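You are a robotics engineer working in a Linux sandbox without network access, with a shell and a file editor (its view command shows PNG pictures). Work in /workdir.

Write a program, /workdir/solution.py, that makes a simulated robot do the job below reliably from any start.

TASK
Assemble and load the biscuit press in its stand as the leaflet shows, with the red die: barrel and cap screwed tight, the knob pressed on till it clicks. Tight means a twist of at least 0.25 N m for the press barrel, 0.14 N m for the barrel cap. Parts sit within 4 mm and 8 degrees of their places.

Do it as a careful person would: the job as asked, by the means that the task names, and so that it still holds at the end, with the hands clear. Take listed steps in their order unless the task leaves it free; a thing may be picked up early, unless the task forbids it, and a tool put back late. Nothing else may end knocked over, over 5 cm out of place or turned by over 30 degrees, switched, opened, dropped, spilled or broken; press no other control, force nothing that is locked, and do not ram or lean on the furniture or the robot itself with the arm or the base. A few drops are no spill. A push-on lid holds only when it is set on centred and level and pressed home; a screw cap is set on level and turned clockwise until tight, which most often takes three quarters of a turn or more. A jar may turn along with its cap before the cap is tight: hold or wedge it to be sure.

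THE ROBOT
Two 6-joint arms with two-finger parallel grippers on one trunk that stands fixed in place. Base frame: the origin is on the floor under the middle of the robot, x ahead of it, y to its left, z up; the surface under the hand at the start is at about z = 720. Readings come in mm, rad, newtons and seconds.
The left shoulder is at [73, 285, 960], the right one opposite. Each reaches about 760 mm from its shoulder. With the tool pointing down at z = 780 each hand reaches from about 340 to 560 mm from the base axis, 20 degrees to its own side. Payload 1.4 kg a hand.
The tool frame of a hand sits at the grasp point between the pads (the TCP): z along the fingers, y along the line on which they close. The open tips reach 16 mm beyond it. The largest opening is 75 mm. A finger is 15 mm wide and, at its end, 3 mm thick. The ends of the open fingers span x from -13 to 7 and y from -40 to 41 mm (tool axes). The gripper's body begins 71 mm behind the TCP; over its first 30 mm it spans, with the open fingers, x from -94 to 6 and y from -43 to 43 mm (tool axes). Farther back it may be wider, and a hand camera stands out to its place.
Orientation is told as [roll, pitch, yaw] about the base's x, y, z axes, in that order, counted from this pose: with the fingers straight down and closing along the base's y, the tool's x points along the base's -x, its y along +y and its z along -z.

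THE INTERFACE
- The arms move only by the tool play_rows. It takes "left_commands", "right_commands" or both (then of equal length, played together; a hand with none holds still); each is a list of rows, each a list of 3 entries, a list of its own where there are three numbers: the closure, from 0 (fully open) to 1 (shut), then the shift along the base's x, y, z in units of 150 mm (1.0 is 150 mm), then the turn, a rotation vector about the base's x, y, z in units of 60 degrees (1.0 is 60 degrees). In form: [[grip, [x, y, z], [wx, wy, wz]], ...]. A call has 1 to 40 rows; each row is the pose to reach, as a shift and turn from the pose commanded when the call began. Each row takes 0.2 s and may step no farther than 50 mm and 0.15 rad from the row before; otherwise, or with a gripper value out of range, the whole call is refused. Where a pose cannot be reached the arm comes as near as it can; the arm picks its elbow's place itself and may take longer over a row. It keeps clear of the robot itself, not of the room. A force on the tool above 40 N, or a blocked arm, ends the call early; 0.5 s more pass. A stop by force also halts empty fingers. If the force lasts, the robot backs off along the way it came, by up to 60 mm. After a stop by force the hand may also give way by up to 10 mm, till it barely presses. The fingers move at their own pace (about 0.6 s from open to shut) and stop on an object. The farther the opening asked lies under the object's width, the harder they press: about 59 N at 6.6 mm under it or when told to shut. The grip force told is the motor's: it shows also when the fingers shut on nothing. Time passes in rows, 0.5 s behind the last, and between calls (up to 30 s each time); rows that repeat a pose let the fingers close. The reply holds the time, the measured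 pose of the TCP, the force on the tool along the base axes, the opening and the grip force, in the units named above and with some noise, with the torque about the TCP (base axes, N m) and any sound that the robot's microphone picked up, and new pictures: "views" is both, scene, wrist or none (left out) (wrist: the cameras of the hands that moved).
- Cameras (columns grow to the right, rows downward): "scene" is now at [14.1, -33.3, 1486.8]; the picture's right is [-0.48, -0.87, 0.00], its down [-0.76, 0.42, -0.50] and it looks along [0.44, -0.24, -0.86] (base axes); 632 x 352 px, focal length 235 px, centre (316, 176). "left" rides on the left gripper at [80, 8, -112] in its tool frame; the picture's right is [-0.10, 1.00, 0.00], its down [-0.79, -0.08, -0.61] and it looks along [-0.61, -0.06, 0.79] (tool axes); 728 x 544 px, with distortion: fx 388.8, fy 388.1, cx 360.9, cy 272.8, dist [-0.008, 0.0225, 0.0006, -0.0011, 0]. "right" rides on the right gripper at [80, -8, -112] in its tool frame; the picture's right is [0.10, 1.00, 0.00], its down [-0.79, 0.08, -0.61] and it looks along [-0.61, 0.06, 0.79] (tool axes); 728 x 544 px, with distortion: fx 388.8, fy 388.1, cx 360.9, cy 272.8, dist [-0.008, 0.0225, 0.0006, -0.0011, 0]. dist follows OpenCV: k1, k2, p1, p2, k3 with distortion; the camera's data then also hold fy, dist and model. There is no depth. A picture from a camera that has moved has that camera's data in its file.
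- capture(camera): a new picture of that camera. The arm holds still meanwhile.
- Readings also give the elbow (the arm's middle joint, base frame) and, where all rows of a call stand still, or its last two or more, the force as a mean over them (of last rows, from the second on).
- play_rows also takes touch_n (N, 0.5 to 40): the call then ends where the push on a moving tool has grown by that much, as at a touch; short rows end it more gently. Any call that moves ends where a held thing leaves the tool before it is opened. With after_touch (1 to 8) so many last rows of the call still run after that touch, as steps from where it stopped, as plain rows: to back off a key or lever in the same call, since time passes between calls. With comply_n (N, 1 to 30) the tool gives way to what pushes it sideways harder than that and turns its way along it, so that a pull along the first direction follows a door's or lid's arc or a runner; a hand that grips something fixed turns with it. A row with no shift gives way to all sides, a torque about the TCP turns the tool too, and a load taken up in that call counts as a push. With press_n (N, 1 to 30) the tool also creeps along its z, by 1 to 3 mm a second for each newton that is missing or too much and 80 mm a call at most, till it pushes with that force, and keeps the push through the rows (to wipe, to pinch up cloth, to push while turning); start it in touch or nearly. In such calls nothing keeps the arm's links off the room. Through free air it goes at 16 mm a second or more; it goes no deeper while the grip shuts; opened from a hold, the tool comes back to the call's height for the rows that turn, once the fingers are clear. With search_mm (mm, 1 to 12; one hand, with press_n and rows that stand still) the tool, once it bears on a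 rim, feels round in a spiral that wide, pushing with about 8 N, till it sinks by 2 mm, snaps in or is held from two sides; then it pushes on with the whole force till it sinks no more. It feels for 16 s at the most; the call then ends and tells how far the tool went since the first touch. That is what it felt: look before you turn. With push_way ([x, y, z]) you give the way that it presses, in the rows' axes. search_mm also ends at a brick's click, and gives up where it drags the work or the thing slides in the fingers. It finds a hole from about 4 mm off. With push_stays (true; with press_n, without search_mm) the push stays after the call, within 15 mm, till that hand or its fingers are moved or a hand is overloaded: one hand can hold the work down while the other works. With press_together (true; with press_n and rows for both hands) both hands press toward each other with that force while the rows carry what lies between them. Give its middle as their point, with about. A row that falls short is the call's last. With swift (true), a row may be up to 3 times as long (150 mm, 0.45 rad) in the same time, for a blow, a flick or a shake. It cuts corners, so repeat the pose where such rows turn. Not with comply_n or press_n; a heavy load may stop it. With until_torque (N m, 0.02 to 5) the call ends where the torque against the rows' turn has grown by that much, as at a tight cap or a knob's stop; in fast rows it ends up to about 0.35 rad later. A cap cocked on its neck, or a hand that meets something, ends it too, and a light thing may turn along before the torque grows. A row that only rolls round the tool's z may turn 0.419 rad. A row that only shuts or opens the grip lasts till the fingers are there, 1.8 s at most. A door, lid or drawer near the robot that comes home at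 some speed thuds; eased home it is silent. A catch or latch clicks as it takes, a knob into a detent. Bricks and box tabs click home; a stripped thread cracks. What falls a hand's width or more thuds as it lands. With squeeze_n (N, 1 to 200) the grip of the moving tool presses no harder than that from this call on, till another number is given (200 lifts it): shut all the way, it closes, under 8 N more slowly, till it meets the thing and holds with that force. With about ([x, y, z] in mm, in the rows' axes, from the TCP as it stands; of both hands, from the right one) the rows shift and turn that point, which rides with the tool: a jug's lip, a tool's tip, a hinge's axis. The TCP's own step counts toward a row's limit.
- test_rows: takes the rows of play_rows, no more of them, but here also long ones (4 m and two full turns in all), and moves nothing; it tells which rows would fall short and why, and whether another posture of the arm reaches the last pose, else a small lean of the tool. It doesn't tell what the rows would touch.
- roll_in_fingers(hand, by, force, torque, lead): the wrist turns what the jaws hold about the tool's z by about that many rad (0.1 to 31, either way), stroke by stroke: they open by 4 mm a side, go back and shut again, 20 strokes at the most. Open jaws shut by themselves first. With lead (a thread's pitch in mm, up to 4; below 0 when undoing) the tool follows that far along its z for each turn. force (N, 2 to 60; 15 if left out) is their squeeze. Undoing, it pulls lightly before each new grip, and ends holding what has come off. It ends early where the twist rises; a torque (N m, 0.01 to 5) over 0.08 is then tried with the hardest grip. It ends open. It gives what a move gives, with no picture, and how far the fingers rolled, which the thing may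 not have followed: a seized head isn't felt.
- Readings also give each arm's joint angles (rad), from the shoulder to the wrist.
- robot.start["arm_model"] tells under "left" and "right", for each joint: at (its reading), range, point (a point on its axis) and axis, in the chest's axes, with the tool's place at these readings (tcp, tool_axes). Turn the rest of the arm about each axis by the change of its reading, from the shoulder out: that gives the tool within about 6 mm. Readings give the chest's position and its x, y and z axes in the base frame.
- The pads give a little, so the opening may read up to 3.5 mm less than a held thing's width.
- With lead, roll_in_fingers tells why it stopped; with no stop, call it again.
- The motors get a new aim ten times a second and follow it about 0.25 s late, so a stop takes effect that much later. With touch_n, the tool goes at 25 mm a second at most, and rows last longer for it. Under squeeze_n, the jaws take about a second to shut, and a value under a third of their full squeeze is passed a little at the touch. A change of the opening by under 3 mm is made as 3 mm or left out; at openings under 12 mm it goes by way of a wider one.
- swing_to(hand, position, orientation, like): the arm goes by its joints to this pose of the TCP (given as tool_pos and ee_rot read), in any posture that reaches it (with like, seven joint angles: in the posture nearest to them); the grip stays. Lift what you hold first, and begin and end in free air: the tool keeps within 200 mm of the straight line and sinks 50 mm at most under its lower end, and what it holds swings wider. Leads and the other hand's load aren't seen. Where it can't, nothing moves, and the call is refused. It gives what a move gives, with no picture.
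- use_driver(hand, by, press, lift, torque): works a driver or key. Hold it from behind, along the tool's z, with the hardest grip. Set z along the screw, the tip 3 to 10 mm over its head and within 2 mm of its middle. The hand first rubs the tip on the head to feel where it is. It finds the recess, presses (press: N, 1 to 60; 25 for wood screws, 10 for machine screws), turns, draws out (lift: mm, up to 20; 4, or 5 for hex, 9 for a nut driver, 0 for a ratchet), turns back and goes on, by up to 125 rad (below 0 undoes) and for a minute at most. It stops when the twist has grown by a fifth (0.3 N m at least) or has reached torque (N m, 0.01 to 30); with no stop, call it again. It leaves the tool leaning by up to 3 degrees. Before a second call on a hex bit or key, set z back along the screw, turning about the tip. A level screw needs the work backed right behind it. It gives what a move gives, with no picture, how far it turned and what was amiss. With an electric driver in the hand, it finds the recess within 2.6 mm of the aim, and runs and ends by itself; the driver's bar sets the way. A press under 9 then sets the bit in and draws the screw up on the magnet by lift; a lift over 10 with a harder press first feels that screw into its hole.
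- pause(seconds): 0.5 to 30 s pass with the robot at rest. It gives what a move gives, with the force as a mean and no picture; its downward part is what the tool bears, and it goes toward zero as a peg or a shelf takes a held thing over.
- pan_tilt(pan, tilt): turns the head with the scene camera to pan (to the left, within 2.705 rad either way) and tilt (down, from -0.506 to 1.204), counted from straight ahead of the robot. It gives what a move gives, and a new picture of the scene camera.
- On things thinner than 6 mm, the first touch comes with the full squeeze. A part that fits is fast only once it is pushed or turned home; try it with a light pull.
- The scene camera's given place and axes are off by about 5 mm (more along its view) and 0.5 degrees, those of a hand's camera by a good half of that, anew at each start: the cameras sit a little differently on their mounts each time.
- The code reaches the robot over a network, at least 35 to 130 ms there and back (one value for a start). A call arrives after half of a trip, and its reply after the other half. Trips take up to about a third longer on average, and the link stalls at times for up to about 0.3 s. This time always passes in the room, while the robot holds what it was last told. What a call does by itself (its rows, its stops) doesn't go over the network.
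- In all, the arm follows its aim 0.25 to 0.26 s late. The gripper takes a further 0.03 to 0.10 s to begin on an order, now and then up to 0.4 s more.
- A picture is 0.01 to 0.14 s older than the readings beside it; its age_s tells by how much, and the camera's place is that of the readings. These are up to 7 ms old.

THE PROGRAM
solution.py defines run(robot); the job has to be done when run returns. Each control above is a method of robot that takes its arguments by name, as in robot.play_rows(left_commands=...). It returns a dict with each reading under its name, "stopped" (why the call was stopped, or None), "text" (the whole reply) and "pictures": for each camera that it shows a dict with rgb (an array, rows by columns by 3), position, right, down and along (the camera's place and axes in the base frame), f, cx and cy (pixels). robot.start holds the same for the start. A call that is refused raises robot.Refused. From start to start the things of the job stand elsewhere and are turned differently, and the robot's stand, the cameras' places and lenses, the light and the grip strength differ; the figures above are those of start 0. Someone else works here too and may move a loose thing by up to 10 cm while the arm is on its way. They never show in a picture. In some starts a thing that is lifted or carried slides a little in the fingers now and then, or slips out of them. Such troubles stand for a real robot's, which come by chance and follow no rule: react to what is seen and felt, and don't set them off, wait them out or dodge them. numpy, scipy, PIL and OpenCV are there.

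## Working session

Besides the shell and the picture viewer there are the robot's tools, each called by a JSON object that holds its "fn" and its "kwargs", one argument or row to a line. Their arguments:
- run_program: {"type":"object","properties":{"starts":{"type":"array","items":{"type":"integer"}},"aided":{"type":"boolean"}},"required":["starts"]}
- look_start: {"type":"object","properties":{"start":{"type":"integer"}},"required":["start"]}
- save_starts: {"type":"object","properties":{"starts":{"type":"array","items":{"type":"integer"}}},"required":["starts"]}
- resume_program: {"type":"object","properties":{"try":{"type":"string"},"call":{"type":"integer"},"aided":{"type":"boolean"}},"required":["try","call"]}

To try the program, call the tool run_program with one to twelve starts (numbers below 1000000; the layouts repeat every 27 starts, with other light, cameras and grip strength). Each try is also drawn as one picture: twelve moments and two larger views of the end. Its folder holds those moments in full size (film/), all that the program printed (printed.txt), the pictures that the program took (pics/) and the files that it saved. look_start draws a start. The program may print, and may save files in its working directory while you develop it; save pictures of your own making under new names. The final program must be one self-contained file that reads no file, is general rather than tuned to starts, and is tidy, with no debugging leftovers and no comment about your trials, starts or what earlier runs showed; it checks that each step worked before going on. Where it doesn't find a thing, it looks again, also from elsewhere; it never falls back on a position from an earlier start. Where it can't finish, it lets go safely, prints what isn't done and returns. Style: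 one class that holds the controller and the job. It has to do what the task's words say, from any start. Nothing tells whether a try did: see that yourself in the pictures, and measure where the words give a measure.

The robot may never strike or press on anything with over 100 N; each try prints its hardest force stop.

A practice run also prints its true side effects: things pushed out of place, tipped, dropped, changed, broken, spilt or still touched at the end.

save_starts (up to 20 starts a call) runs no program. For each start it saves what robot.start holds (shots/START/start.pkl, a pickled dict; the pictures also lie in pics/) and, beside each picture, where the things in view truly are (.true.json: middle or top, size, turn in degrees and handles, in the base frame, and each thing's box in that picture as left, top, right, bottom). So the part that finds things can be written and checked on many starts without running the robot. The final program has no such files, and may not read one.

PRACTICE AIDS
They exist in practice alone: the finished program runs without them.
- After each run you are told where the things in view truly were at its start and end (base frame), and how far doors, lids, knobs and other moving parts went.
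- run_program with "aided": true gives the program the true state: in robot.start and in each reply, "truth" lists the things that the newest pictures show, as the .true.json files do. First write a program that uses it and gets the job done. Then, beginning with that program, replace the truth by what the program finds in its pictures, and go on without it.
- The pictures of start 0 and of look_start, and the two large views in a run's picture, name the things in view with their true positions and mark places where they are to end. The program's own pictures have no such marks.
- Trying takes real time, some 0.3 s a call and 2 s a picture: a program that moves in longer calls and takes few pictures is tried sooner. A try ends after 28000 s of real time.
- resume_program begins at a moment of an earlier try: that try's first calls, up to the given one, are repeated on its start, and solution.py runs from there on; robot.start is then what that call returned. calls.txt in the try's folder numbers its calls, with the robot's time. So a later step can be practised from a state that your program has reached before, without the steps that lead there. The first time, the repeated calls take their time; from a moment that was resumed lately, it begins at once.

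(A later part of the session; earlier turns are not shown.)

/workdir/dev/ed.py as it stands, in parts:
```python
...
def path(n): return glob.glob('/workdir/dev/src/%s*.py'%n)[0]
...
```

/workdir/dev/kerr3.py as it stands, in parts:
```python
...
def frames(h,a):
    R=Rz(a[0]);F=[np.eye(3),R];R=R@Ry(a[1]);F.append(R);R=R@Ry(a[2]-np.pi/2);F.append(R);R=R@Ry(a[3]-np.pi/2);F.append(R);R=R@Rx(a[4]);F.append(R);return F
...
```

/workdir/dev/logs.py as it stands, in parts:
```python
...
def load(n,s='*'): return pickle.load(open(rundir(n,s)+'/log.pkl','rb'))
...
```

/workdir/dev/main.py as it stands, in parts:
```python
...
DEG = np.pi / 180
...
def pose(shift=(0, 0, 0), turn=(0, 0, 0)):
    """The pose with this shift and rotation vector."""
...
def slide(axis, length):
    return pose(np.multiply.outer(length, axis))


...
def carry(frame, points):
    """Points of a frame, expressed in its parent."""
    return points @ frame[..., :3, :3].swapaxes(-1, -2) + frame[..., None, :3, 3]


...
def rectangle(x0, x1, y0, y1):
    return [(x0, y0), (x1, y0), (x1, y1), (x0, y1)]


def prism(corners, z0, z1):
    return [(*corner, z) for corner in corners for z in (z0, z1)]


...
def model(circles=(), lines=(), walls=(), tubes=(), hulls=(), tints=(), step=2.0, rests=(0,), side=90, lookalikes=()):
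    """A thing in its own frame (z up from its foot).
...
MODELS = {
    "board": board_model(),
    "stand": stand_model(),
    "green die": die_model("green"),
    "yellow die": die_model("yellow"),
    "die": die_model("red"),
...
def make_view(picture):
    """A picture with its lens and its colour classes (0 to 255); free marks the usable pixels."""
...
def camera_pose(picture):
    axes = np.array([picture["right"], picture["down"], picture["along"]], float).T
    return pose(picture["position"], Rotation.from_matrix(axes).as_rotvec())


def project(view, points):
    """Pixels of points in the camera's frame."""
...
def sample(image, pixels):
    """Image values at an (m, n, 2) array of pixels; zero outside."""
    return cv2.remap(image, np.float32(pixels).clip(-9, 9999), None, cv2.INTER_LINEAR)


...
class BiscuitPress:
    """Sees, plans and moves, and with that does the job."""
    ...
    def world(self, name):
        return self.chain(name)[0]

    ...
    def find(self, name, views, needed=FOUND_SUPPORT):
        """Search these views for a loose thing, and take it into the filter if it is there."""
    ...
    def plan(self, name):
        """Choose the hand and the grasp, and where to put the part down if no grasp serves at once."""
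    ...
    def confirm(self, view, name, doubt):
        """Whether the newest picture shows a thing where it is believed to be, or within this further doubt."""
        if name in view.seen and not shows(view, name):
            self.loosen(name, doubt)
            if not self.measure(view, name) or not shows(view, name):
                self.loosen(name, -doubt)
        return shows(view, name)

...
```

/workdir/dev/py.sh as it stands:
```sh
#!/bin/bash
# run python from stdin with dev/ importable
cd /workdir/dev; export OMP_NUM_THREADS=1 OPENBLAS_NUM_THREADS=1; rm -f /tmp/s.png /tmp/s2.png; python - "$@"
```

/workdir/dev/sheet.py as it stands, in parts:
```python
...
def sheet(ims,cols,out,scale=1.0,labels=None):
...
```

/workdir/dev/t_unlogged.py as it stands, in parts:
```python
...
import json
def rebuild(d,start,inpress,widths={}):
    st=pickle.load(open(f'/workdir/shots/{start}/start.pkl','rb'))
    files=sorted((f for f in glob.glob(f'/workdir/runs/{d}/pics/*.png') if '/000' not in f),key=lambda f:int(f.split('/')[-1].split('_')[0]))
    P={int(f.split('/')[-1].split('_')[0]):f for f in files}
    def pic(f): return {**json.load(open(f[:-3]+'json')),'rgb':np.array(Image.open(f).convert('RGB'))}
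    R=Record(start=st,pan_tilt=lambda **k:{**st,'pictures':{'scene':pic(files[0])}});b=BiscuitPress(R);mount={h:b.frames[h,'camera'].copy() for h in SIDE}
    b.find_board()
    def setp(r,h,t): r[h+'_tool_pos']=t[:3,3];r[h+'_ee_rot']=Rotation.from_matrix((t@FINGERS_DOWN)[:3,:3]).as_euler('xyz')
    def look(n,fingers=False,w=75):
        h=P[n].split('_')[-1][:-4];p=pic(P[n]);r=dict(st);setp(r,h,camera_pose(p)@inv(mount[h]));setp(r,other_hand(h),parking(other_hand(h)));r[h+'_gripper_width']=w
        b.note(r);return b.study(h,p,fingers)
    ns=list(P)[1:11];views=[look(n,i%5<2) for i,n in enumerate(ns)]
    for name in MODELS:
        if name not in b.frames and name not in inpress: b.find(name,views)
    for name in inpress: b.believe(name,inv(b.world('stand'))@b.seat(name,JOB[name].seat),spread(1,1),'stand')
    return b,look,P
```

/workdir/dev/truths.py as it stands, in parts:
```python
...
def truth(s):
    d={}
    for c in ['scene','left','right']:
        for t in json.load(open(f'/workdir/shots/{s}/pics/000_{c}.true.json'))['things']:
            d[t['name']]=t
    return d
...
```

View /tmp/s.png

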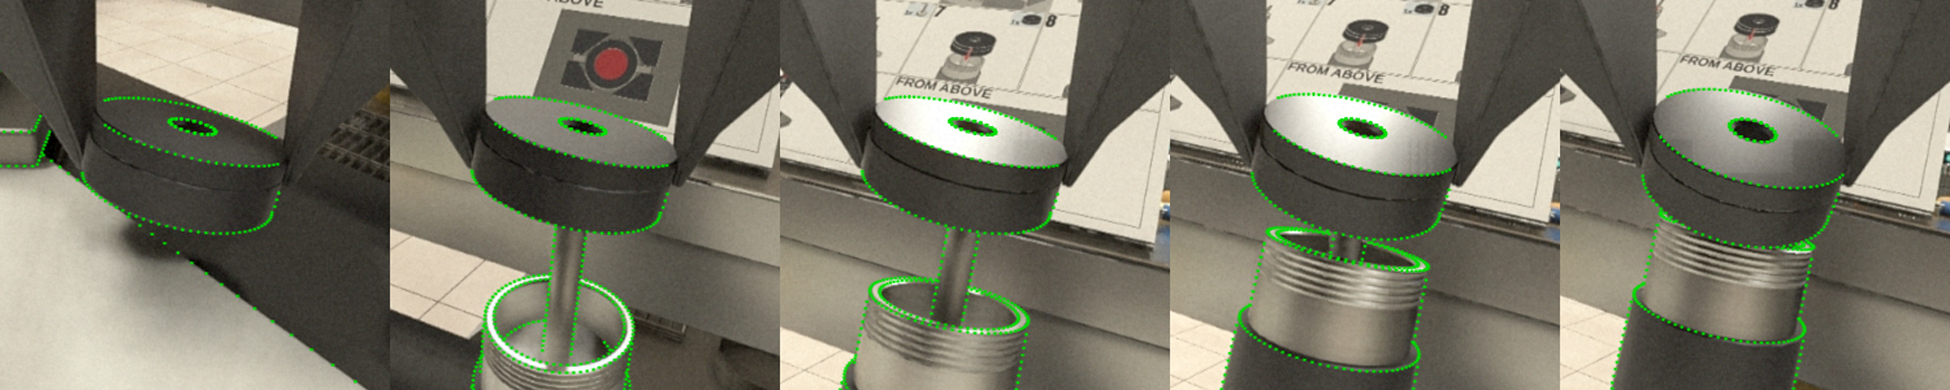

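```bash
cd /workdir
for d in 141 147; do cd /workdir/runs/057_start$d; python3 - <<'E'
import glob,os
pics={int(os.path.basename(p)[:3]):os.path.basename(p)[4:-4] for p in glob.glob('pics/*.png')}
out=[]
L=open('calls.txt').readlines()
for l in L[-90:]:
    a=l.split()
    n=int(a[0])
    if (n in pics or a[3]!='play_rows'):
        out.append(f"{n}:{float(a[1]):.0f}{pics.get(n,'')[:1]}{'' if a[3]=='play_rows' else '/'+a[3]}")
print(' '.join(out))
E
done
```

```text
354:935l 356:939l 359:944r 361:947r 363:951r 367:957l 369:974l 371:977l 374:980r 376:987r 378:990r 381:994l 384:1015l 386:1017l 389:1023r 391:1027r 393:1030r 396:1066r 398:1070r 401:1084l 403:1087l 405:1090l 408:1096r 410:1099r 412:1102r 416:1120l 418:1123l 420:1125l 423:1133r 425:1136r 427:1139r 430:1159l 432:1162l 434:1164l 438:1174r 440:1176r 442:1192r
3:7/pan_tilt 4:14s 7:20l 10:25l 12:28l 15:35l 17:40l 21:46r 24:50r 27:92r 30:96r 32:101r 34:104/pause 35:105r 37:108r 38:111/pause 40:114r 42:118/swing_to 48:143r 57:158r 59:162r 64:203l 66:216l 69:220l 73:227r 75:230r 77:234r
```

View /workdir/runs/057_start147/film.png

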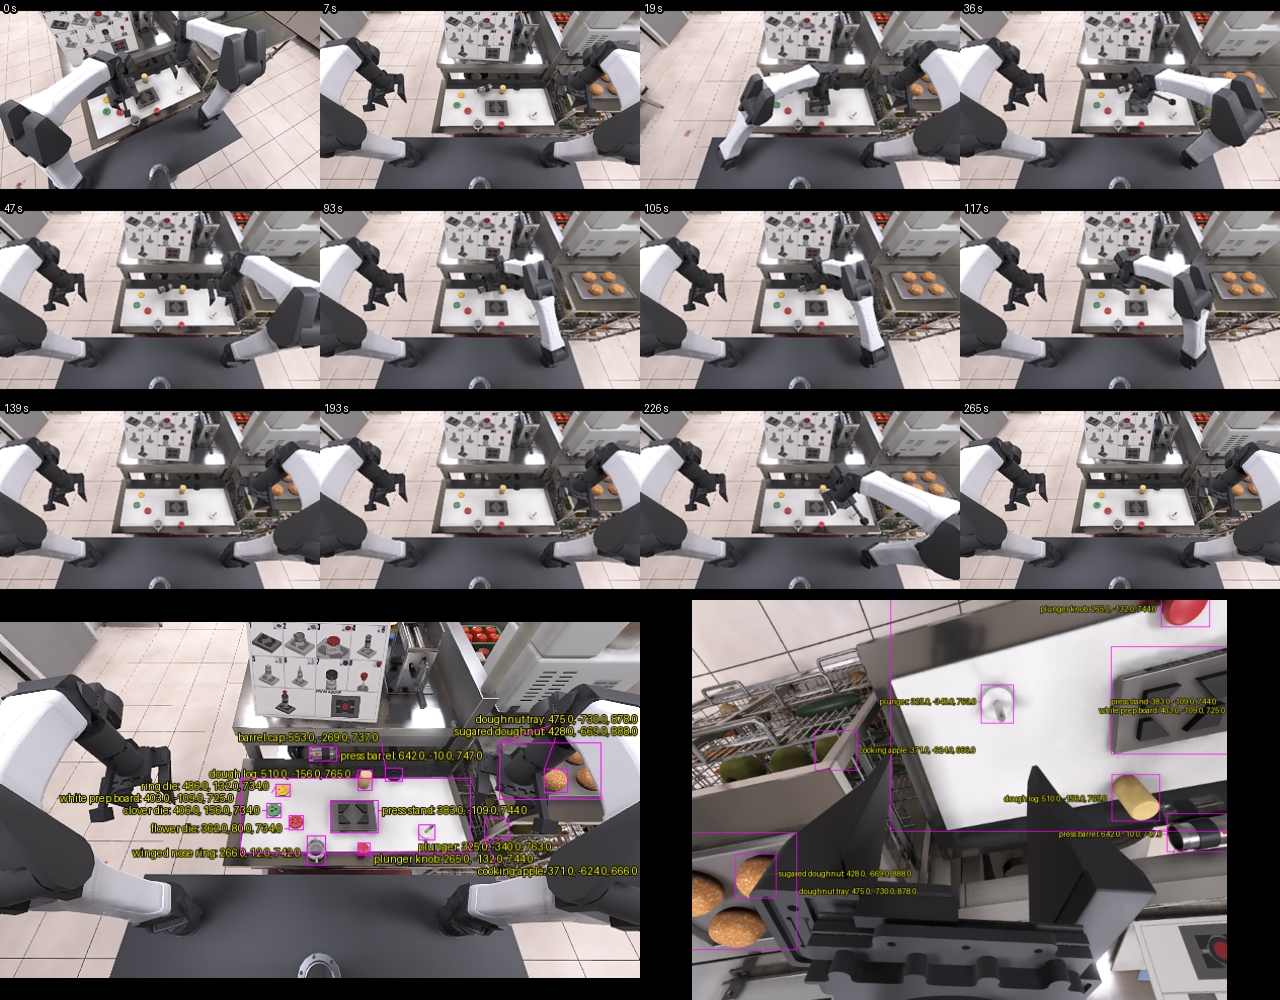

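View /workdir/runs/057_start141/film.png

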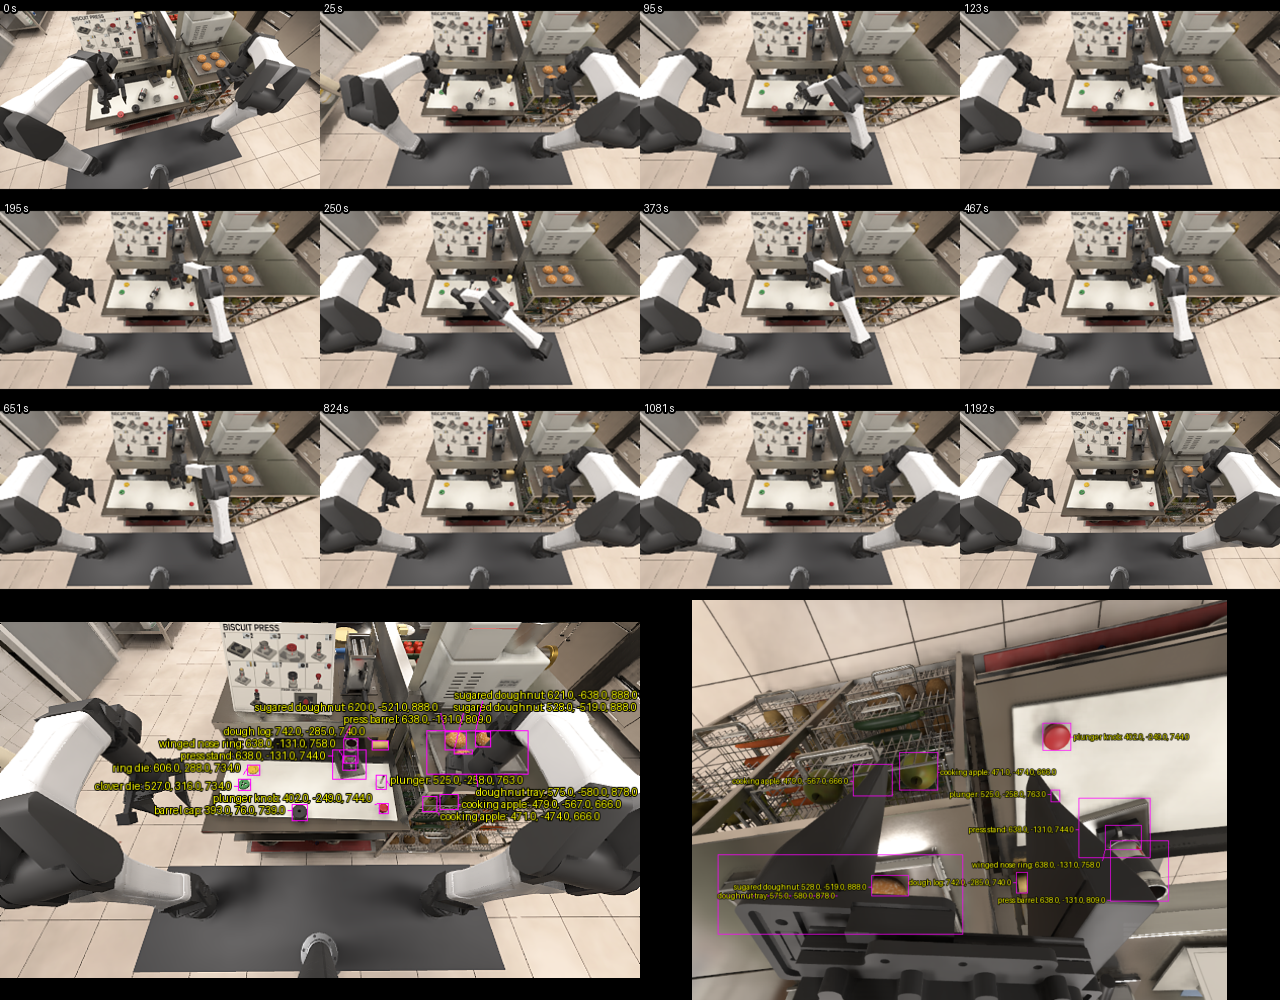

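```bash
cd /workdir/dev; time ./py.sh <<'E'
from t_unlogged import *
ims=[]
def draw(b,v,rgb):
    im=(255*(rgb/255.)**0.6).astype(np.uint8)
    for y,z,c in ((235,145,(0,255,0)),(235,85,(255,255,0)),(265,-10,(255,0,255))):
        pts=np.c_[np.arange(-600,600,12.),np.full(100,y),np.full(100,z)];q=carry(inv(v.eye),pts)
        for u in project(v,q[q[:,2]>30]): cv2.circle(im,tuple(np.clip(u,-999,9999).round().astype(int)),1,c,-1)
    return np.ascontiguousarray(im[::-1,::-1])
b,look,P=rebuild('057_start147',147,[])
for n in (35,48,57,59):
    v=look(n);ims.append(draw(b,v,np.array(Image.open(P[n]).convert('RGB'))))
b.lost.add('barrel');vs=[look(n) for n in (57,59)];print(b.find('barrel',vs),b.frames['barrel'],carry(b.frames['barrel'],MODELS['barrel'].centre[None]))
pickle.dump({k:v for k,v in b.__dict__.items() if k not in('robot',)},open('/tmp/b147.pkl','wb'))
b,look,P=rebuild('057_start178',178,['ring','die','barrel','dough','plunger'])
for n in (274,296):
    v=look(n);ims.append(draw(b,v,np.array(Image.open(P[n]).convert('RGB'))))
sheet(ims,3,'/tmp/s.png',0.9)
E
```

```text
True [[   0.     0.     1.  -145.8]
 [   0.    -1.     0.   236.4]
 [   1.     0.    -0.    17. ]
 [   0.     0.     0.     1. ]] [[-96.  238.8  16.9]]
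real	2m4.813s
user	1m59.279s
sys	0m0.844s
```

View /tmp/s.png

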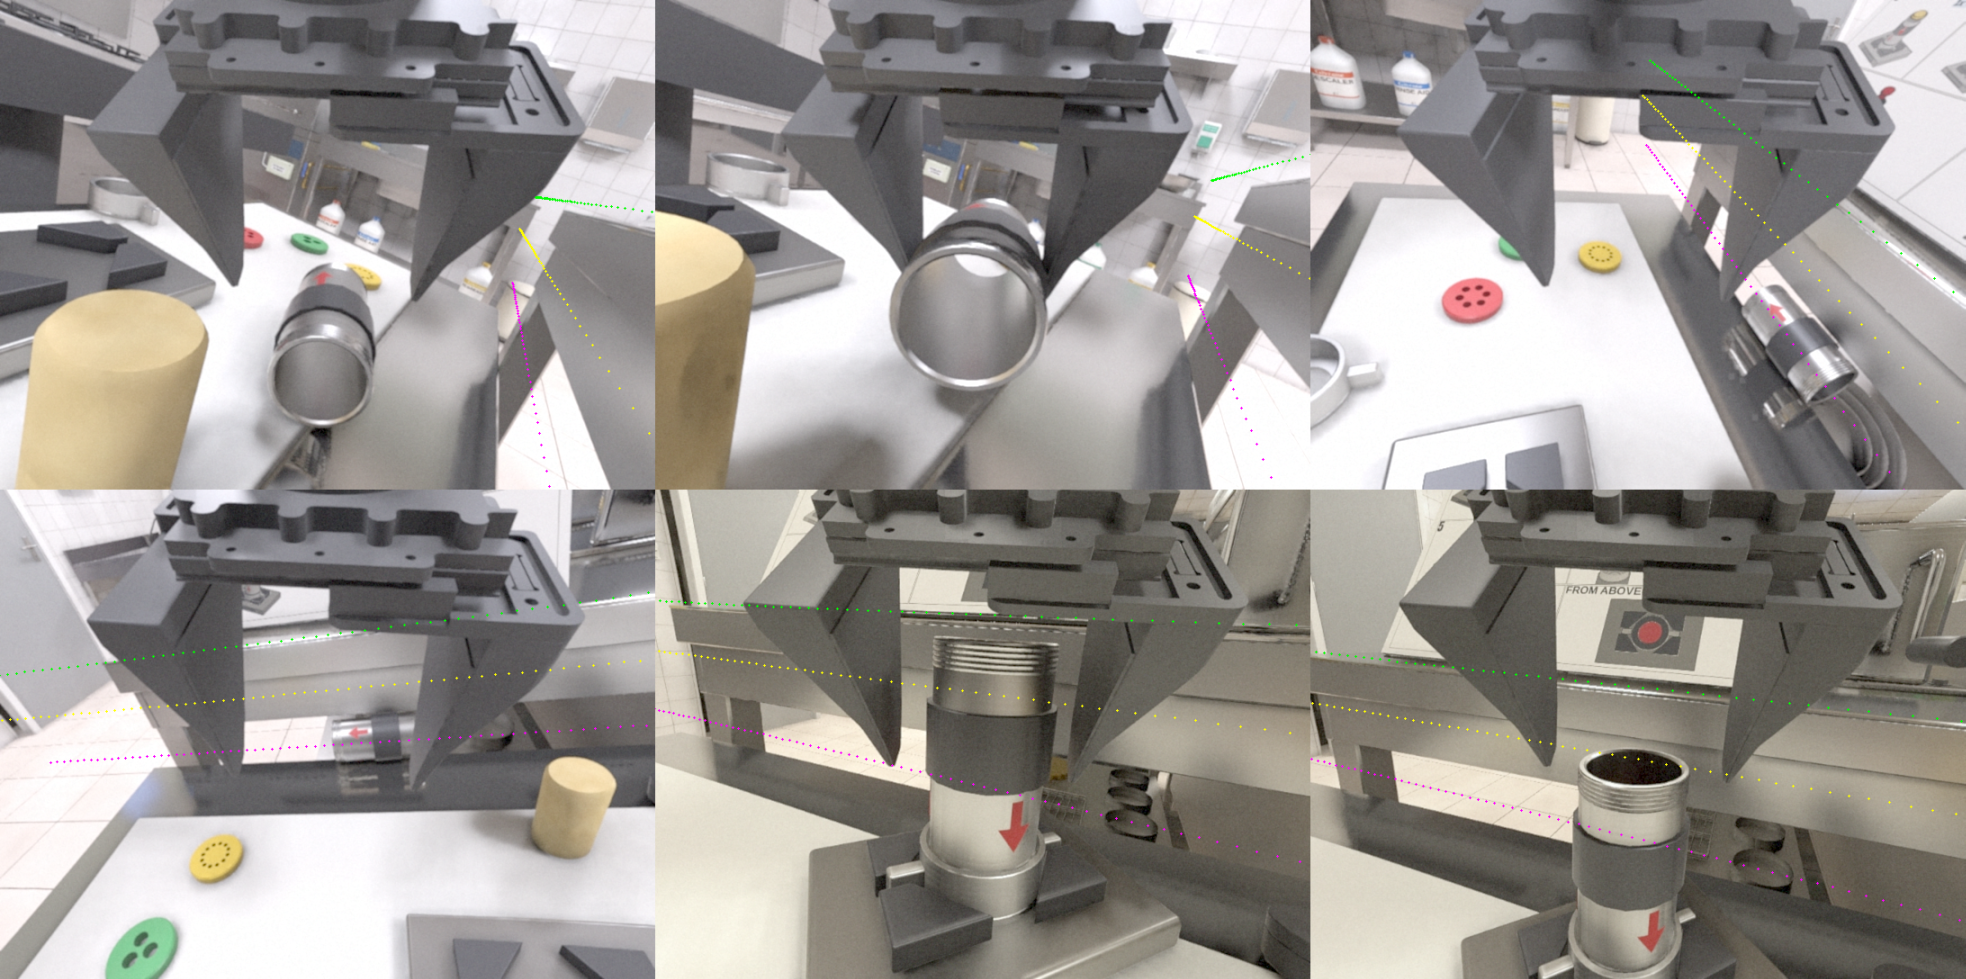

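```bash
cd /workdir; sed -n 1,240p solution.py | grep -n "^def \|^[A-Z_, ]* = " ; sed -n '/^def finger_hulls/,/^def between/p' solution.py
```

```text
21:DEG = np.pi / 180
22:X, Y, Z = np.eye(3)
23:CHANCE = np.random.default_rng(0)
28:def pose(shift=(0, 0, 0), turn=(0, 0, 0)):
39:def spin(axis, angle):
43:def slide(axis, length):
47:def nudge(step):
52:def twist(frame):
57:def carry(frame, points):
62:def adjoint(frame):
70:def spread(shift, turn):
75:def lean(frame):
80:def upset(frame):
85:def level(frame, height):
90:def pose_gap(first, second):
95:def bearing(frame):
100:def in_steps(start, tools):
112:SIDE = {"left": 1, "right": -1}
113:FINGERS_DOWN = spin(Y, np.pi)
114:JOINT_OFFSETS = [(0, 0, 0), (20, 0, 0), (0, 0, 264), (245, 0, 60), (0, 0, -74), (0, 0, 0)]
115:JOINT_AXES = np.array([Z, Y, Y, Y, X, Z])
116:JOINT_ZEROS = np.array([0, 0, -np.pi / 2, -np.pi / 2, 0, 0])
117:JOINT_MIN = np.array([-2.0, -1.535, 0.35, -1.535, -1.535, -2.059])
118:JOINT_MAX = np.array([2.0, 2.059, 3.054, 1.535, 1.535, 2.059])
119:JOINT_FLEX = np.array([0, 0.04, 0.02, 0.45, 1.0, 0]) * DEG     # per N m of load
120:JOINT_GIVE = 1 / np.array([80, 80, 80, 10, 10, 10])             # of the motors, per N m
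121:JOINT_FRICTION = np.array([0.17, 0.42, 0.28, 0.33, 0.22, 0.19]) * DEG     # how far a joint trails its aim
122:SHOULDER_PLAY = 0.12 * DEG
123:TOOL = pose((-44, 0, -166.3)) @ FINGERS_DOWN
124:LINK_MASSES = [(1, (0, 0, 132), 1.5), (2, (122, 0, 30), 1.0), (3, (0, 0, -37), 0.8),
128:def shoulder(hand):
132:def joint_frames(hand, joints, errors=None):
144:def forward(hand, joints):
149:def backward(hand, tool):
167:def joint_room(joints):
172:def stretch(joints):
177:def jacobian(hand, joints, point):
184:def sag(hand, joints):
195:def finger_hulls(width):
206:def hand_balls(width):
220:def upper_arm(frames):
226:def forearm(frames):
233:def other_hand(hand):
237:def between(route, *counts):
def finger_hulls(width):
    """Corner points of the convex pieces of the gripper, in the tool frame."""
    tip = [(5.5, 0, 16), (5.9, 2.6, 16.3), (-8.2, 0, 15), (-8.2, 2.6, 15)]
    middle = [(6, 0, -11.5), (6.1, 7.4, -11.5), (-31, 0, -11.5), (-31, 4, -11.5)]
    root = [(6.4, 0, -50), (6.4, 23.2, -50), (-64, 0, -50), (-64, 20, -50)]
    plate = list(product((-94, 9), (-3, 25), (-72, -60)))
    pieces = [(np.array(piece, float) + (0, width / 2, 0)) * (1, side, 1)
              for piece in (tip + middle, middle + root, root + plate) for side in (1, -1)]
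    return pieces + [np.array(list(product((-94, 9), (-44, 44), (-101, -60))), float)]


def hand_balls(width):
    """Balls (x, y, z, radius) that fill the gripper, its camera and the wrist."""
    finger = [(3.7, 1.5, 14.5, 1.7), (-1.5, 1.5, 14.2, 1.7), (-6.6, 1.5, 13.5, 1.7)]
    for z, thick, back in ((8, 4, -14), (0, 5.4, -21), (-11, 7.4, -31), (-23, 12, -41),
                           (-36, 17, -52), (-52, 23, -68)):
        finger += [(x, thick / 2, z, thick / 2) for x in np.linspace(6 - thick / 2, back + thick / 2, 4)]
    finger += [(x, y, -68, 7) for x in np.linspace(-88, 3, 6) for y in (2, 18)]
    finger = np.array(finger) + (0, width / 2, 0, 0)
    body = [(x, y, -80, 16) for x in np.linspace(-80, -8, 4) for y in (-29, 0, 29)]
    body += [(-44, 0, -120, 42), (-44, 0, -166, 42), (20, 0, -119, 15), (50, 0, -119, 15)]
    body += [(85, y, -118.5, 17) for y in (-8, 8)]
    return np.vstack([finger, finger * (1, -1, 1, 1), body])


def upper_arm(frames):
    """Centres of balls along the upper arm."""
    root, elbow = frames[1][..., None, :3, 3], frames[2][..., None, :3, 3]
    return root + np.linspace(0, 1, 8)[:, None] * (elbow - root)


def forearm(frames):
    """Centres of balls along the forearm, and in the motor that stands out from the wrist."""
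    elbow, wrist = frames[2][..., None, :3, 3], frames[3][..., None, :3, 3]
    motor = carry(frames[3], np.array([[68.0, 0, -74]]))
    return np.concatenate([wrist + np.linspace(0, 1, 5)[:, None] * (elbow - wrist), motor], -2)


def other_hand(hand):
    return "left" if hand == "right" else "right"


def between(route, *counts):
```

```bash
cd /workdir/dev; time ./py.sh <<'E'
from t_unlogged import *
import t_unlogged
BiscuitPress.find=lambda *a:None
ims=[]
def draw(b,v,rgb,board,yaw,tray):
    im=(255*(rgb/255.)**0.7).astype(np.uint8);B=pose((*board,730),Z*yaw*DEG)
    for x,z,c in ((167,720,(255,0,255)),(200,870,(0,255,0)),(215,870,(255,255,0)),(230,870,(255,0,0))):
        pts=carry(inv(B),np.c_[np.full(100,tray+x),np.arange(-700,500,12.),np.full(100,z)]);q=carry(inv(v.eye),pts)
        for u in project(v,q[q[:,2]>30]): cv2.circle(im,tuple(np.clip(u,-999,9999).round().astype(int)),1,c,-1)
    return np.ascontiguousarray(im[::-1,::-1])
b,look,P=rebuild('057_start147',147,[])
for n in (7,10,35,57,59,73):
    v=look(n);ims.append(draw(b,v,np.array(Image.open(P[n]).convert('RGB')),(403,-109),-89,475))
sheet(ims,3,'/tmp/s.png',0.9)
for s in range(27):
    T=truth(s);B=T['white prep board'];k=[n for n in T if 'tray' in n or 'leaflet' in n]
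    print(s,B['centre'],B['yaw'],[(n,np.array(T[n]['centre'])-B['centre'],T[n]['yaw']) for n in k])
E
```

```text
Traceback (most recent call last):
  File "<stdin>", line 11, in <module>
  File "/workdir/dev/t_unlogged.py", line 10, in rebuild
    b.find_board()
    ~~~~~~~~~~~~^^
  File "/workdir/dev/main.py", line 995, in find_board
    raise RuntimeError("the board with the stand on it was not found")
RuntimeError: the board with the stand on it was not found

real	0m3.394s
user	0m3.186s
sys	0m0.073s
```

View /tmp/s.png

```text
The path /tmp/s.png does not exist. Please provide a valid path.
```

```bash
cd /workdir/dev; sed -i 's/def rebuild(d,start,inpress,widths={}):/def rebuild(d,start,inpress,skip=()):/; s/and name not in inpress: b.find/and name not in inpress and name not in skip: b.find/' t_unlogged.py; time ./py.sh <<'E'
from t_unlogged import *
ims=[]
def draw(b,v,rgb,board,yaw,tray):
    im=(255*(rgb/255.)**0.7).astype(np.uint8);B=pose((*board,730),Z*yaw*DEG)
    for x,z,c in ((167,720,(255,0,255)),(200,870,(0,255,0)),(215,870,(255,255,0)),(230,870,(255,0,0))):
        pts=carry(inv(B),np.c_[np.full(100,tray+x),np.arange(-700,500,12.),np.full(100,z)]);q=carry(inv(v.eye),pts)
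        for u in project(v,q[q[:,2]>30]): cv2.circle(im,tuple(np.clip(u,-999,9999).round().astype(int)),1,c,-1)
    return np.ascontiguousarray(im[::-1,::-1])
b,look,P=rebuild('057_start147',147,[],MODELS)
for n in (7,10,35,57,59,73):
    v=look(n);ims.append(draw(b,v,np.array(Image.open(P[n]).convert('RGB')),(403,-109),-89,475))
sheet(ims,3,'/tmp/s.png',0.9)
for s in range(27):
    T=truth(s);B=T['white prep board'];k=[n for n in T if 'tray' in n or 'leaflet' in n]
    print(s,B['centre'],B['yaw'],[(n,np.array(T[n]['centre'])-B['centre'],T[n]['yaw']) for n in k])
E
```

```text
0 [462.0, -85.0, 725.0] -93.0 []
1 [361.0, -43.0, 725.0] -89.0 [('doughnut tray', array([  64., -637.,  153.]), -90.0)]
2 [432.0, 138.0, 725.0] -49.0 [('biscuit press leaflet', array([180., 308., 280.]), -46.0)]
3 [439.0, -109.0, 725.0] -92.0 [('biscuit press leaflet', array([327.,  82., 280.]), -88.0)]
4 [405.0, 0.0, 725.0] -90.0 []
5 [415.0, 55.0, 725.0] -88.0 [('doughnut tray', array([  60., -635.,  153.]), -90.0)]
6 [512.0, 51.0, 725.0] -92.0 []
7 [479.0, 47.0, 725.0] -91.0 [('doughnut tray', array([  46., -627.,  153.]), -90.0)]
8 [455.0, 0.0, 725.0] -90.0 []
9 [371.0, 12.0, 725.0] -91.0 []
10 [455.0, 0.0, 725.0] -90.0 [('doughnut tray', array([  70., -630.,  153.]), -90.0)]
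11 [401.0, -8.0, 725.0] -94.0 [('doughnut tray', array([  24., -622.,  153.]), -90.0)]
12 [403.0, -109.0, 725.0] -89.0 []
13 [412.0, 53.0, 725.0] -92.0 []
14 [503.0, 94.0, 725.0] -94.0 []
15 [457.0, 155.0, 725.0] -91.0 [('doughnut tray', array([  68., -635.,  153.]), -90.0)]
16 [454.0, -96.0, 725.0] -92.0 []
17 [504.0, -17.0, 725.0] -89.0 []
18 [468.0, 2.0, 725.0] -91.0 []
19 [546.0, 35.0, 725.0] -88.0 [('doughnut tray', array([  79., -615.,  153.]), -90.0)]
20 [526.0, -106.0, 725.0] -91.0 []
21 [417.0, 66.0, 725.0] -45.0 [('biscuit press leaflet', array([212., 350., 281.]), -44.0)]
22 [497.0, 87.0, 725.0] -47.0 [('biscuit press leaflet', array([168., 342., 281.]), -47.0)]
23 [405.0, -100.0, 725.0] -90.0 []
24 [471.0, 39.0, 725.0] -91.0 [('doughnut tray', array([  54., -619.,  153.]), -90.0)]
25 [505.0, -100.0, 725.0] -90.0 []
26 [428.0, -62.0, 725.0] -90.0 []
real	0m6.407s
user	0m6.062s
sys	0m0.197s
```

View /tmp/s.png

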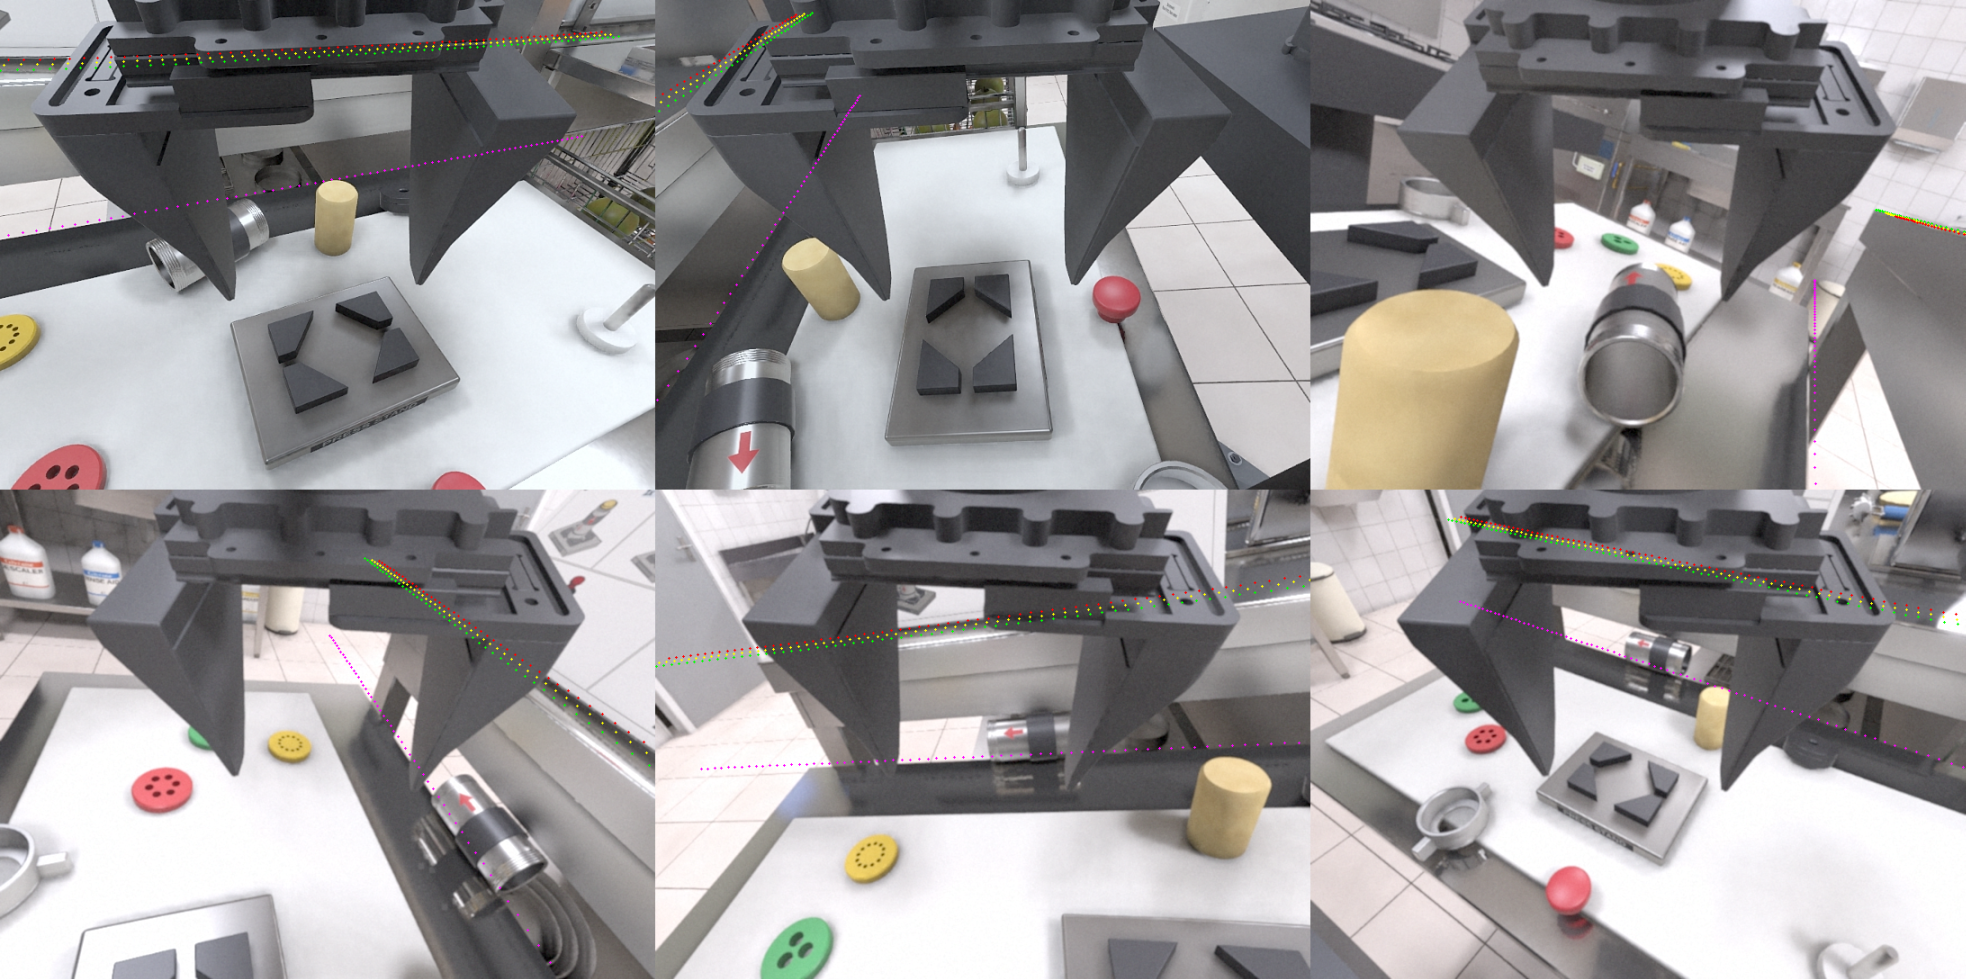

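```bash
cd /workdir/dev; time ./py.sh <<'E'
from t_unlogged import *
ims=[]
for s,board,yaw,tray in ((147,(403,-109),-89,475),(141,(512,51),-92,575),(146,(401,-8),-94,425)):
    f=f'/workdir/runs/057_start{s}/pics/004_scene.png';p={**json.load(open(f[:-3]+'json')),'rgb':np.array(Image.open(f).convert('RGB'))}
    v=make_view(p);eye=camera_pose(p)
    xs,ys=np.meshgrid(tray+np.arange(320,120,-0.5),board[1]+np.arange(500,-500,-2.),indexing='ij')
    im=sample(p['rgb'],project(v,carry(inv(eye),np.stack([xs,ys,0*xs+870],-1).reshape(-1,3)).reshape(*xs.shape,3)))
    for d in range(140,320,20):
        cv2.line(im,(0,(320-d)*2),(40,(320-d)*2),(255,0,0));cv2.putText(im,str(d),(42,(320-d)*2+4),0,0.4,(255,0,0))
    ims.append(im)
sheet(ims,3,'/tmp/s.png',1.2)
import main
b=BiscuitPress.__new__(BiscuitPress);b.__dict__.update(pickle.load(open('/tmp/b147.pkl','rb')))
for back in (30,45,60):
    b.home=Record(board=b.world('board')@slide(Y,back));t=time.time()
    p=b.plan('barrel');print(back,p.cost,time.time()-t)
    if np.isfinite(p.cost): T=inv(b.world('board'))@p.frame@p.grasp;print(p.hand,len(p.spots),T[:3,:3]*100)
E
```

```text
Traceback (most recent call last):
  File "<stdin>", line 4, in <module>
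FileNotFoundError: [Errno 2] No such file or directory: '/workdir/runs/057_start141/pics/004_scene.json'

real	0m0.875s
user	0m0.418s
sys	0m0.047s
```

View /tmp/s.png

```text
The path /tmp/s.png does not exist. Please provide a valid path.
```

```bash
cd /workdir/dev; time ./py.sh <<'E'
from t_unlogged import *
ims=[]
for s,board,yaw,tray in ((147,(403,-109),-89,475),(141,(512,51),-92,575),(146,(401,-8),-94,425)):
    f=sorted(glob.glob(f'/workdir/runs/057_start{s}/pics/*_scene.png'))[1];p={**json.load(open(f[:-3]+'json')),'rgb':np.array(Image.open(f).convert('RGB'))}
    v=make_view(p);eye=camera_pose(p)
    xs,ys=np.meshgrid(tray+np.arange(320,120,-0.5),board[1]+np.arange(500,-500,-2.),indexing='ij')
    im=sample(p['rgb'],project(v,carry(inv(eye),np.stack([xs,ys,0*xs+870],-1).reshape(-1,3)).reshape(*xs.shape,3)))
    for d in range(140,320,20):
        cv2.line(im,(0,(320-d)*2),(40,(320-d)*2),(255,0,0));cv2.putText(im,str(d),(42,(320-d)*2+4),0,0.4,(255,0,0))
    ims.append(im)
sheet(ims,3,'/tmp/s.png',1.2)
import main
b=BiscuitPress.__new__(BiscuitPress);b.__dict__.update(pickle.load(open('/tmp/b147.pkl','rb')))
for back in (30,45,60):
    b.home=Record(board=b.world('board')@slide(Y,back));t=time.time()
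    p=b.plan('barrel');print(back,p.cost,time.time()-t)
    if np.isfinite(p.cost): T=inv(b.world('board'))@p.frame@p.grasp;print(p.hand,len(p.spots),T[:3,:3]*100)
E
```

```text
30 inf 9.481033325195312
45 10.41759880817775 7.457777738571167
right 1 [[-95.8  -4.1 -28.4]
 [-17.6  86.5  47. ]
 [ 22.6  50.  -83.6]]
60 10.186359515145996 7.6008992195129395
right 1 [[-95.8  -4.1 -28.4]
 [-17.6  86.5  47. ]
 [ 22.6  50.  -83.6]]
real	0m25.384s
user	0m23.774s
sys	0m0.398s
```

View /tmp/s.png

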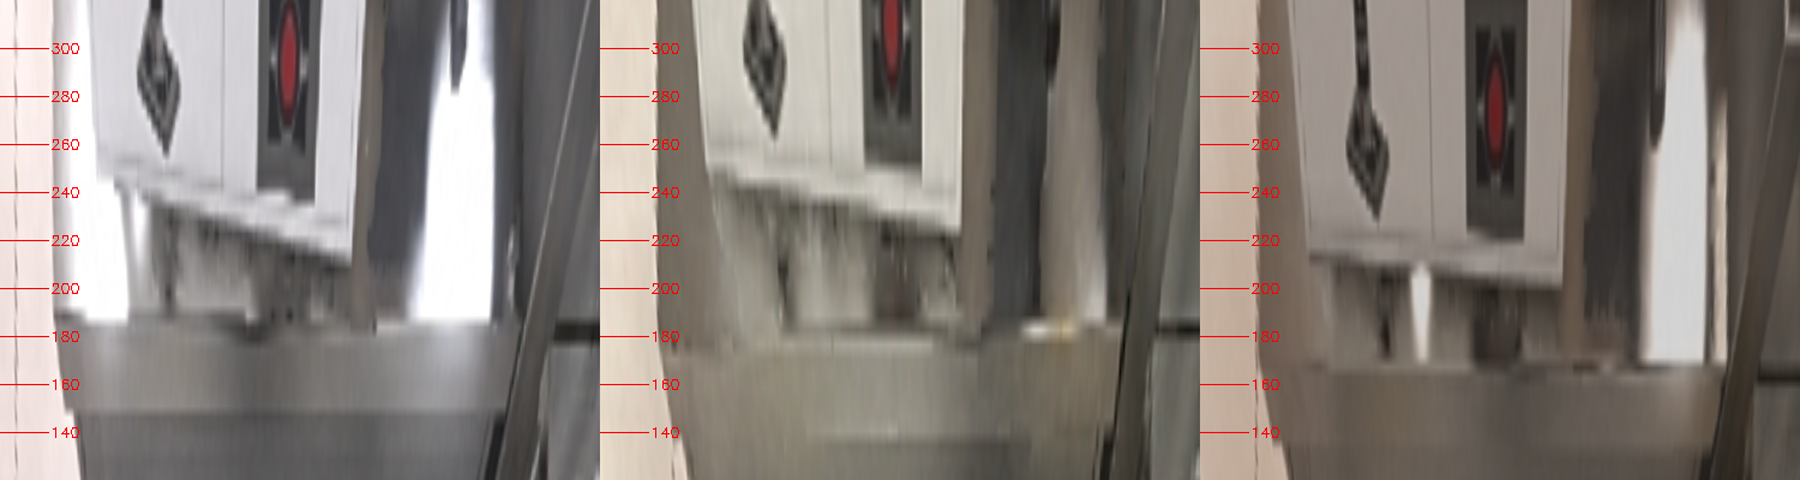

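```bash
cd /workdir/dev; time ./py.sh <<'E'
from t_unlogged import *
ims=[]
def draw(b,v,rgb,board,yaw,tray):
    im=(255*(rgb/255.)**0.9).astype(np.uint8);B=pose((*board,730),Z*yaw*DEG)
    for x,z,c in ((180,865,(0,255,0)),(180,825,(255,255,0)),(195,770,(255,0,0))):
        pts=carry(inv(B),np.c_[np.full(100,tray+x),np.arange(-700,500,12.),np.full(100,z)]);q=carry(inv(v.eye),pts)
        for u in project(v,q[q[:,2]>30]): cv2.circle(im,tuple(np.clip(u,-999,9999).round().astype(int)),1,c,-1)
    return np.ascontiguousarray(im[::-1,::-1])
b,look,P=rebuild('057_start147',147,[],MODELS)
for n in (7,10,35,48,57,59):
    v=look(n);ims.append(draw(b,v,np.array(Image.open(P[n]).convert('RGB')),(403,-109),-89,475))
sheet(ims,3,'/tmp/s.png',0.9)
import main
b=BiscuitPress.__new__(BiscuitPress);b.__dict__.update(pickle.load(open('/tmp/b147.pkl','rb')))
for y1,z1,y2,z2 in ((235,90,250,35),(240,90,255,38),(245,92,260,40)):
    main.SURROUNDINGS=model(hulls=[prism(rectangle(-900, 900, y1, 900), z1, 145),prism(rectangle(-900, 900, y2, 900), z2, 145),
                            prism(rectangle(-900, 900, 285, 900), 100, 420),
                            prism(rectangle(397, 900, -120, 900), 100, 145),
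                            prism(rectangle(410, 900, -120, 900), -300, 145),
                            prism(rectangle(460, 900, -120, 900), 0, 220)]);t=time.time()
    p=b.plan('barrel');print(y1,p.cost,b.slack,time.time()-t)
    if np.isfinite(p.cost): T=inv(b.world('board'))@p.frame@p.grasp;print(p.hand,len(p.spots),T[:3,:3]*100)
E
```

```text
235 inf 4.0 9.035241842269897
240 inf 4.0 8.917690753936768
245 inf 4.0 8.998512744903564
real	0m33.265s
user	0m32.551s
sys	0m0.196s
```

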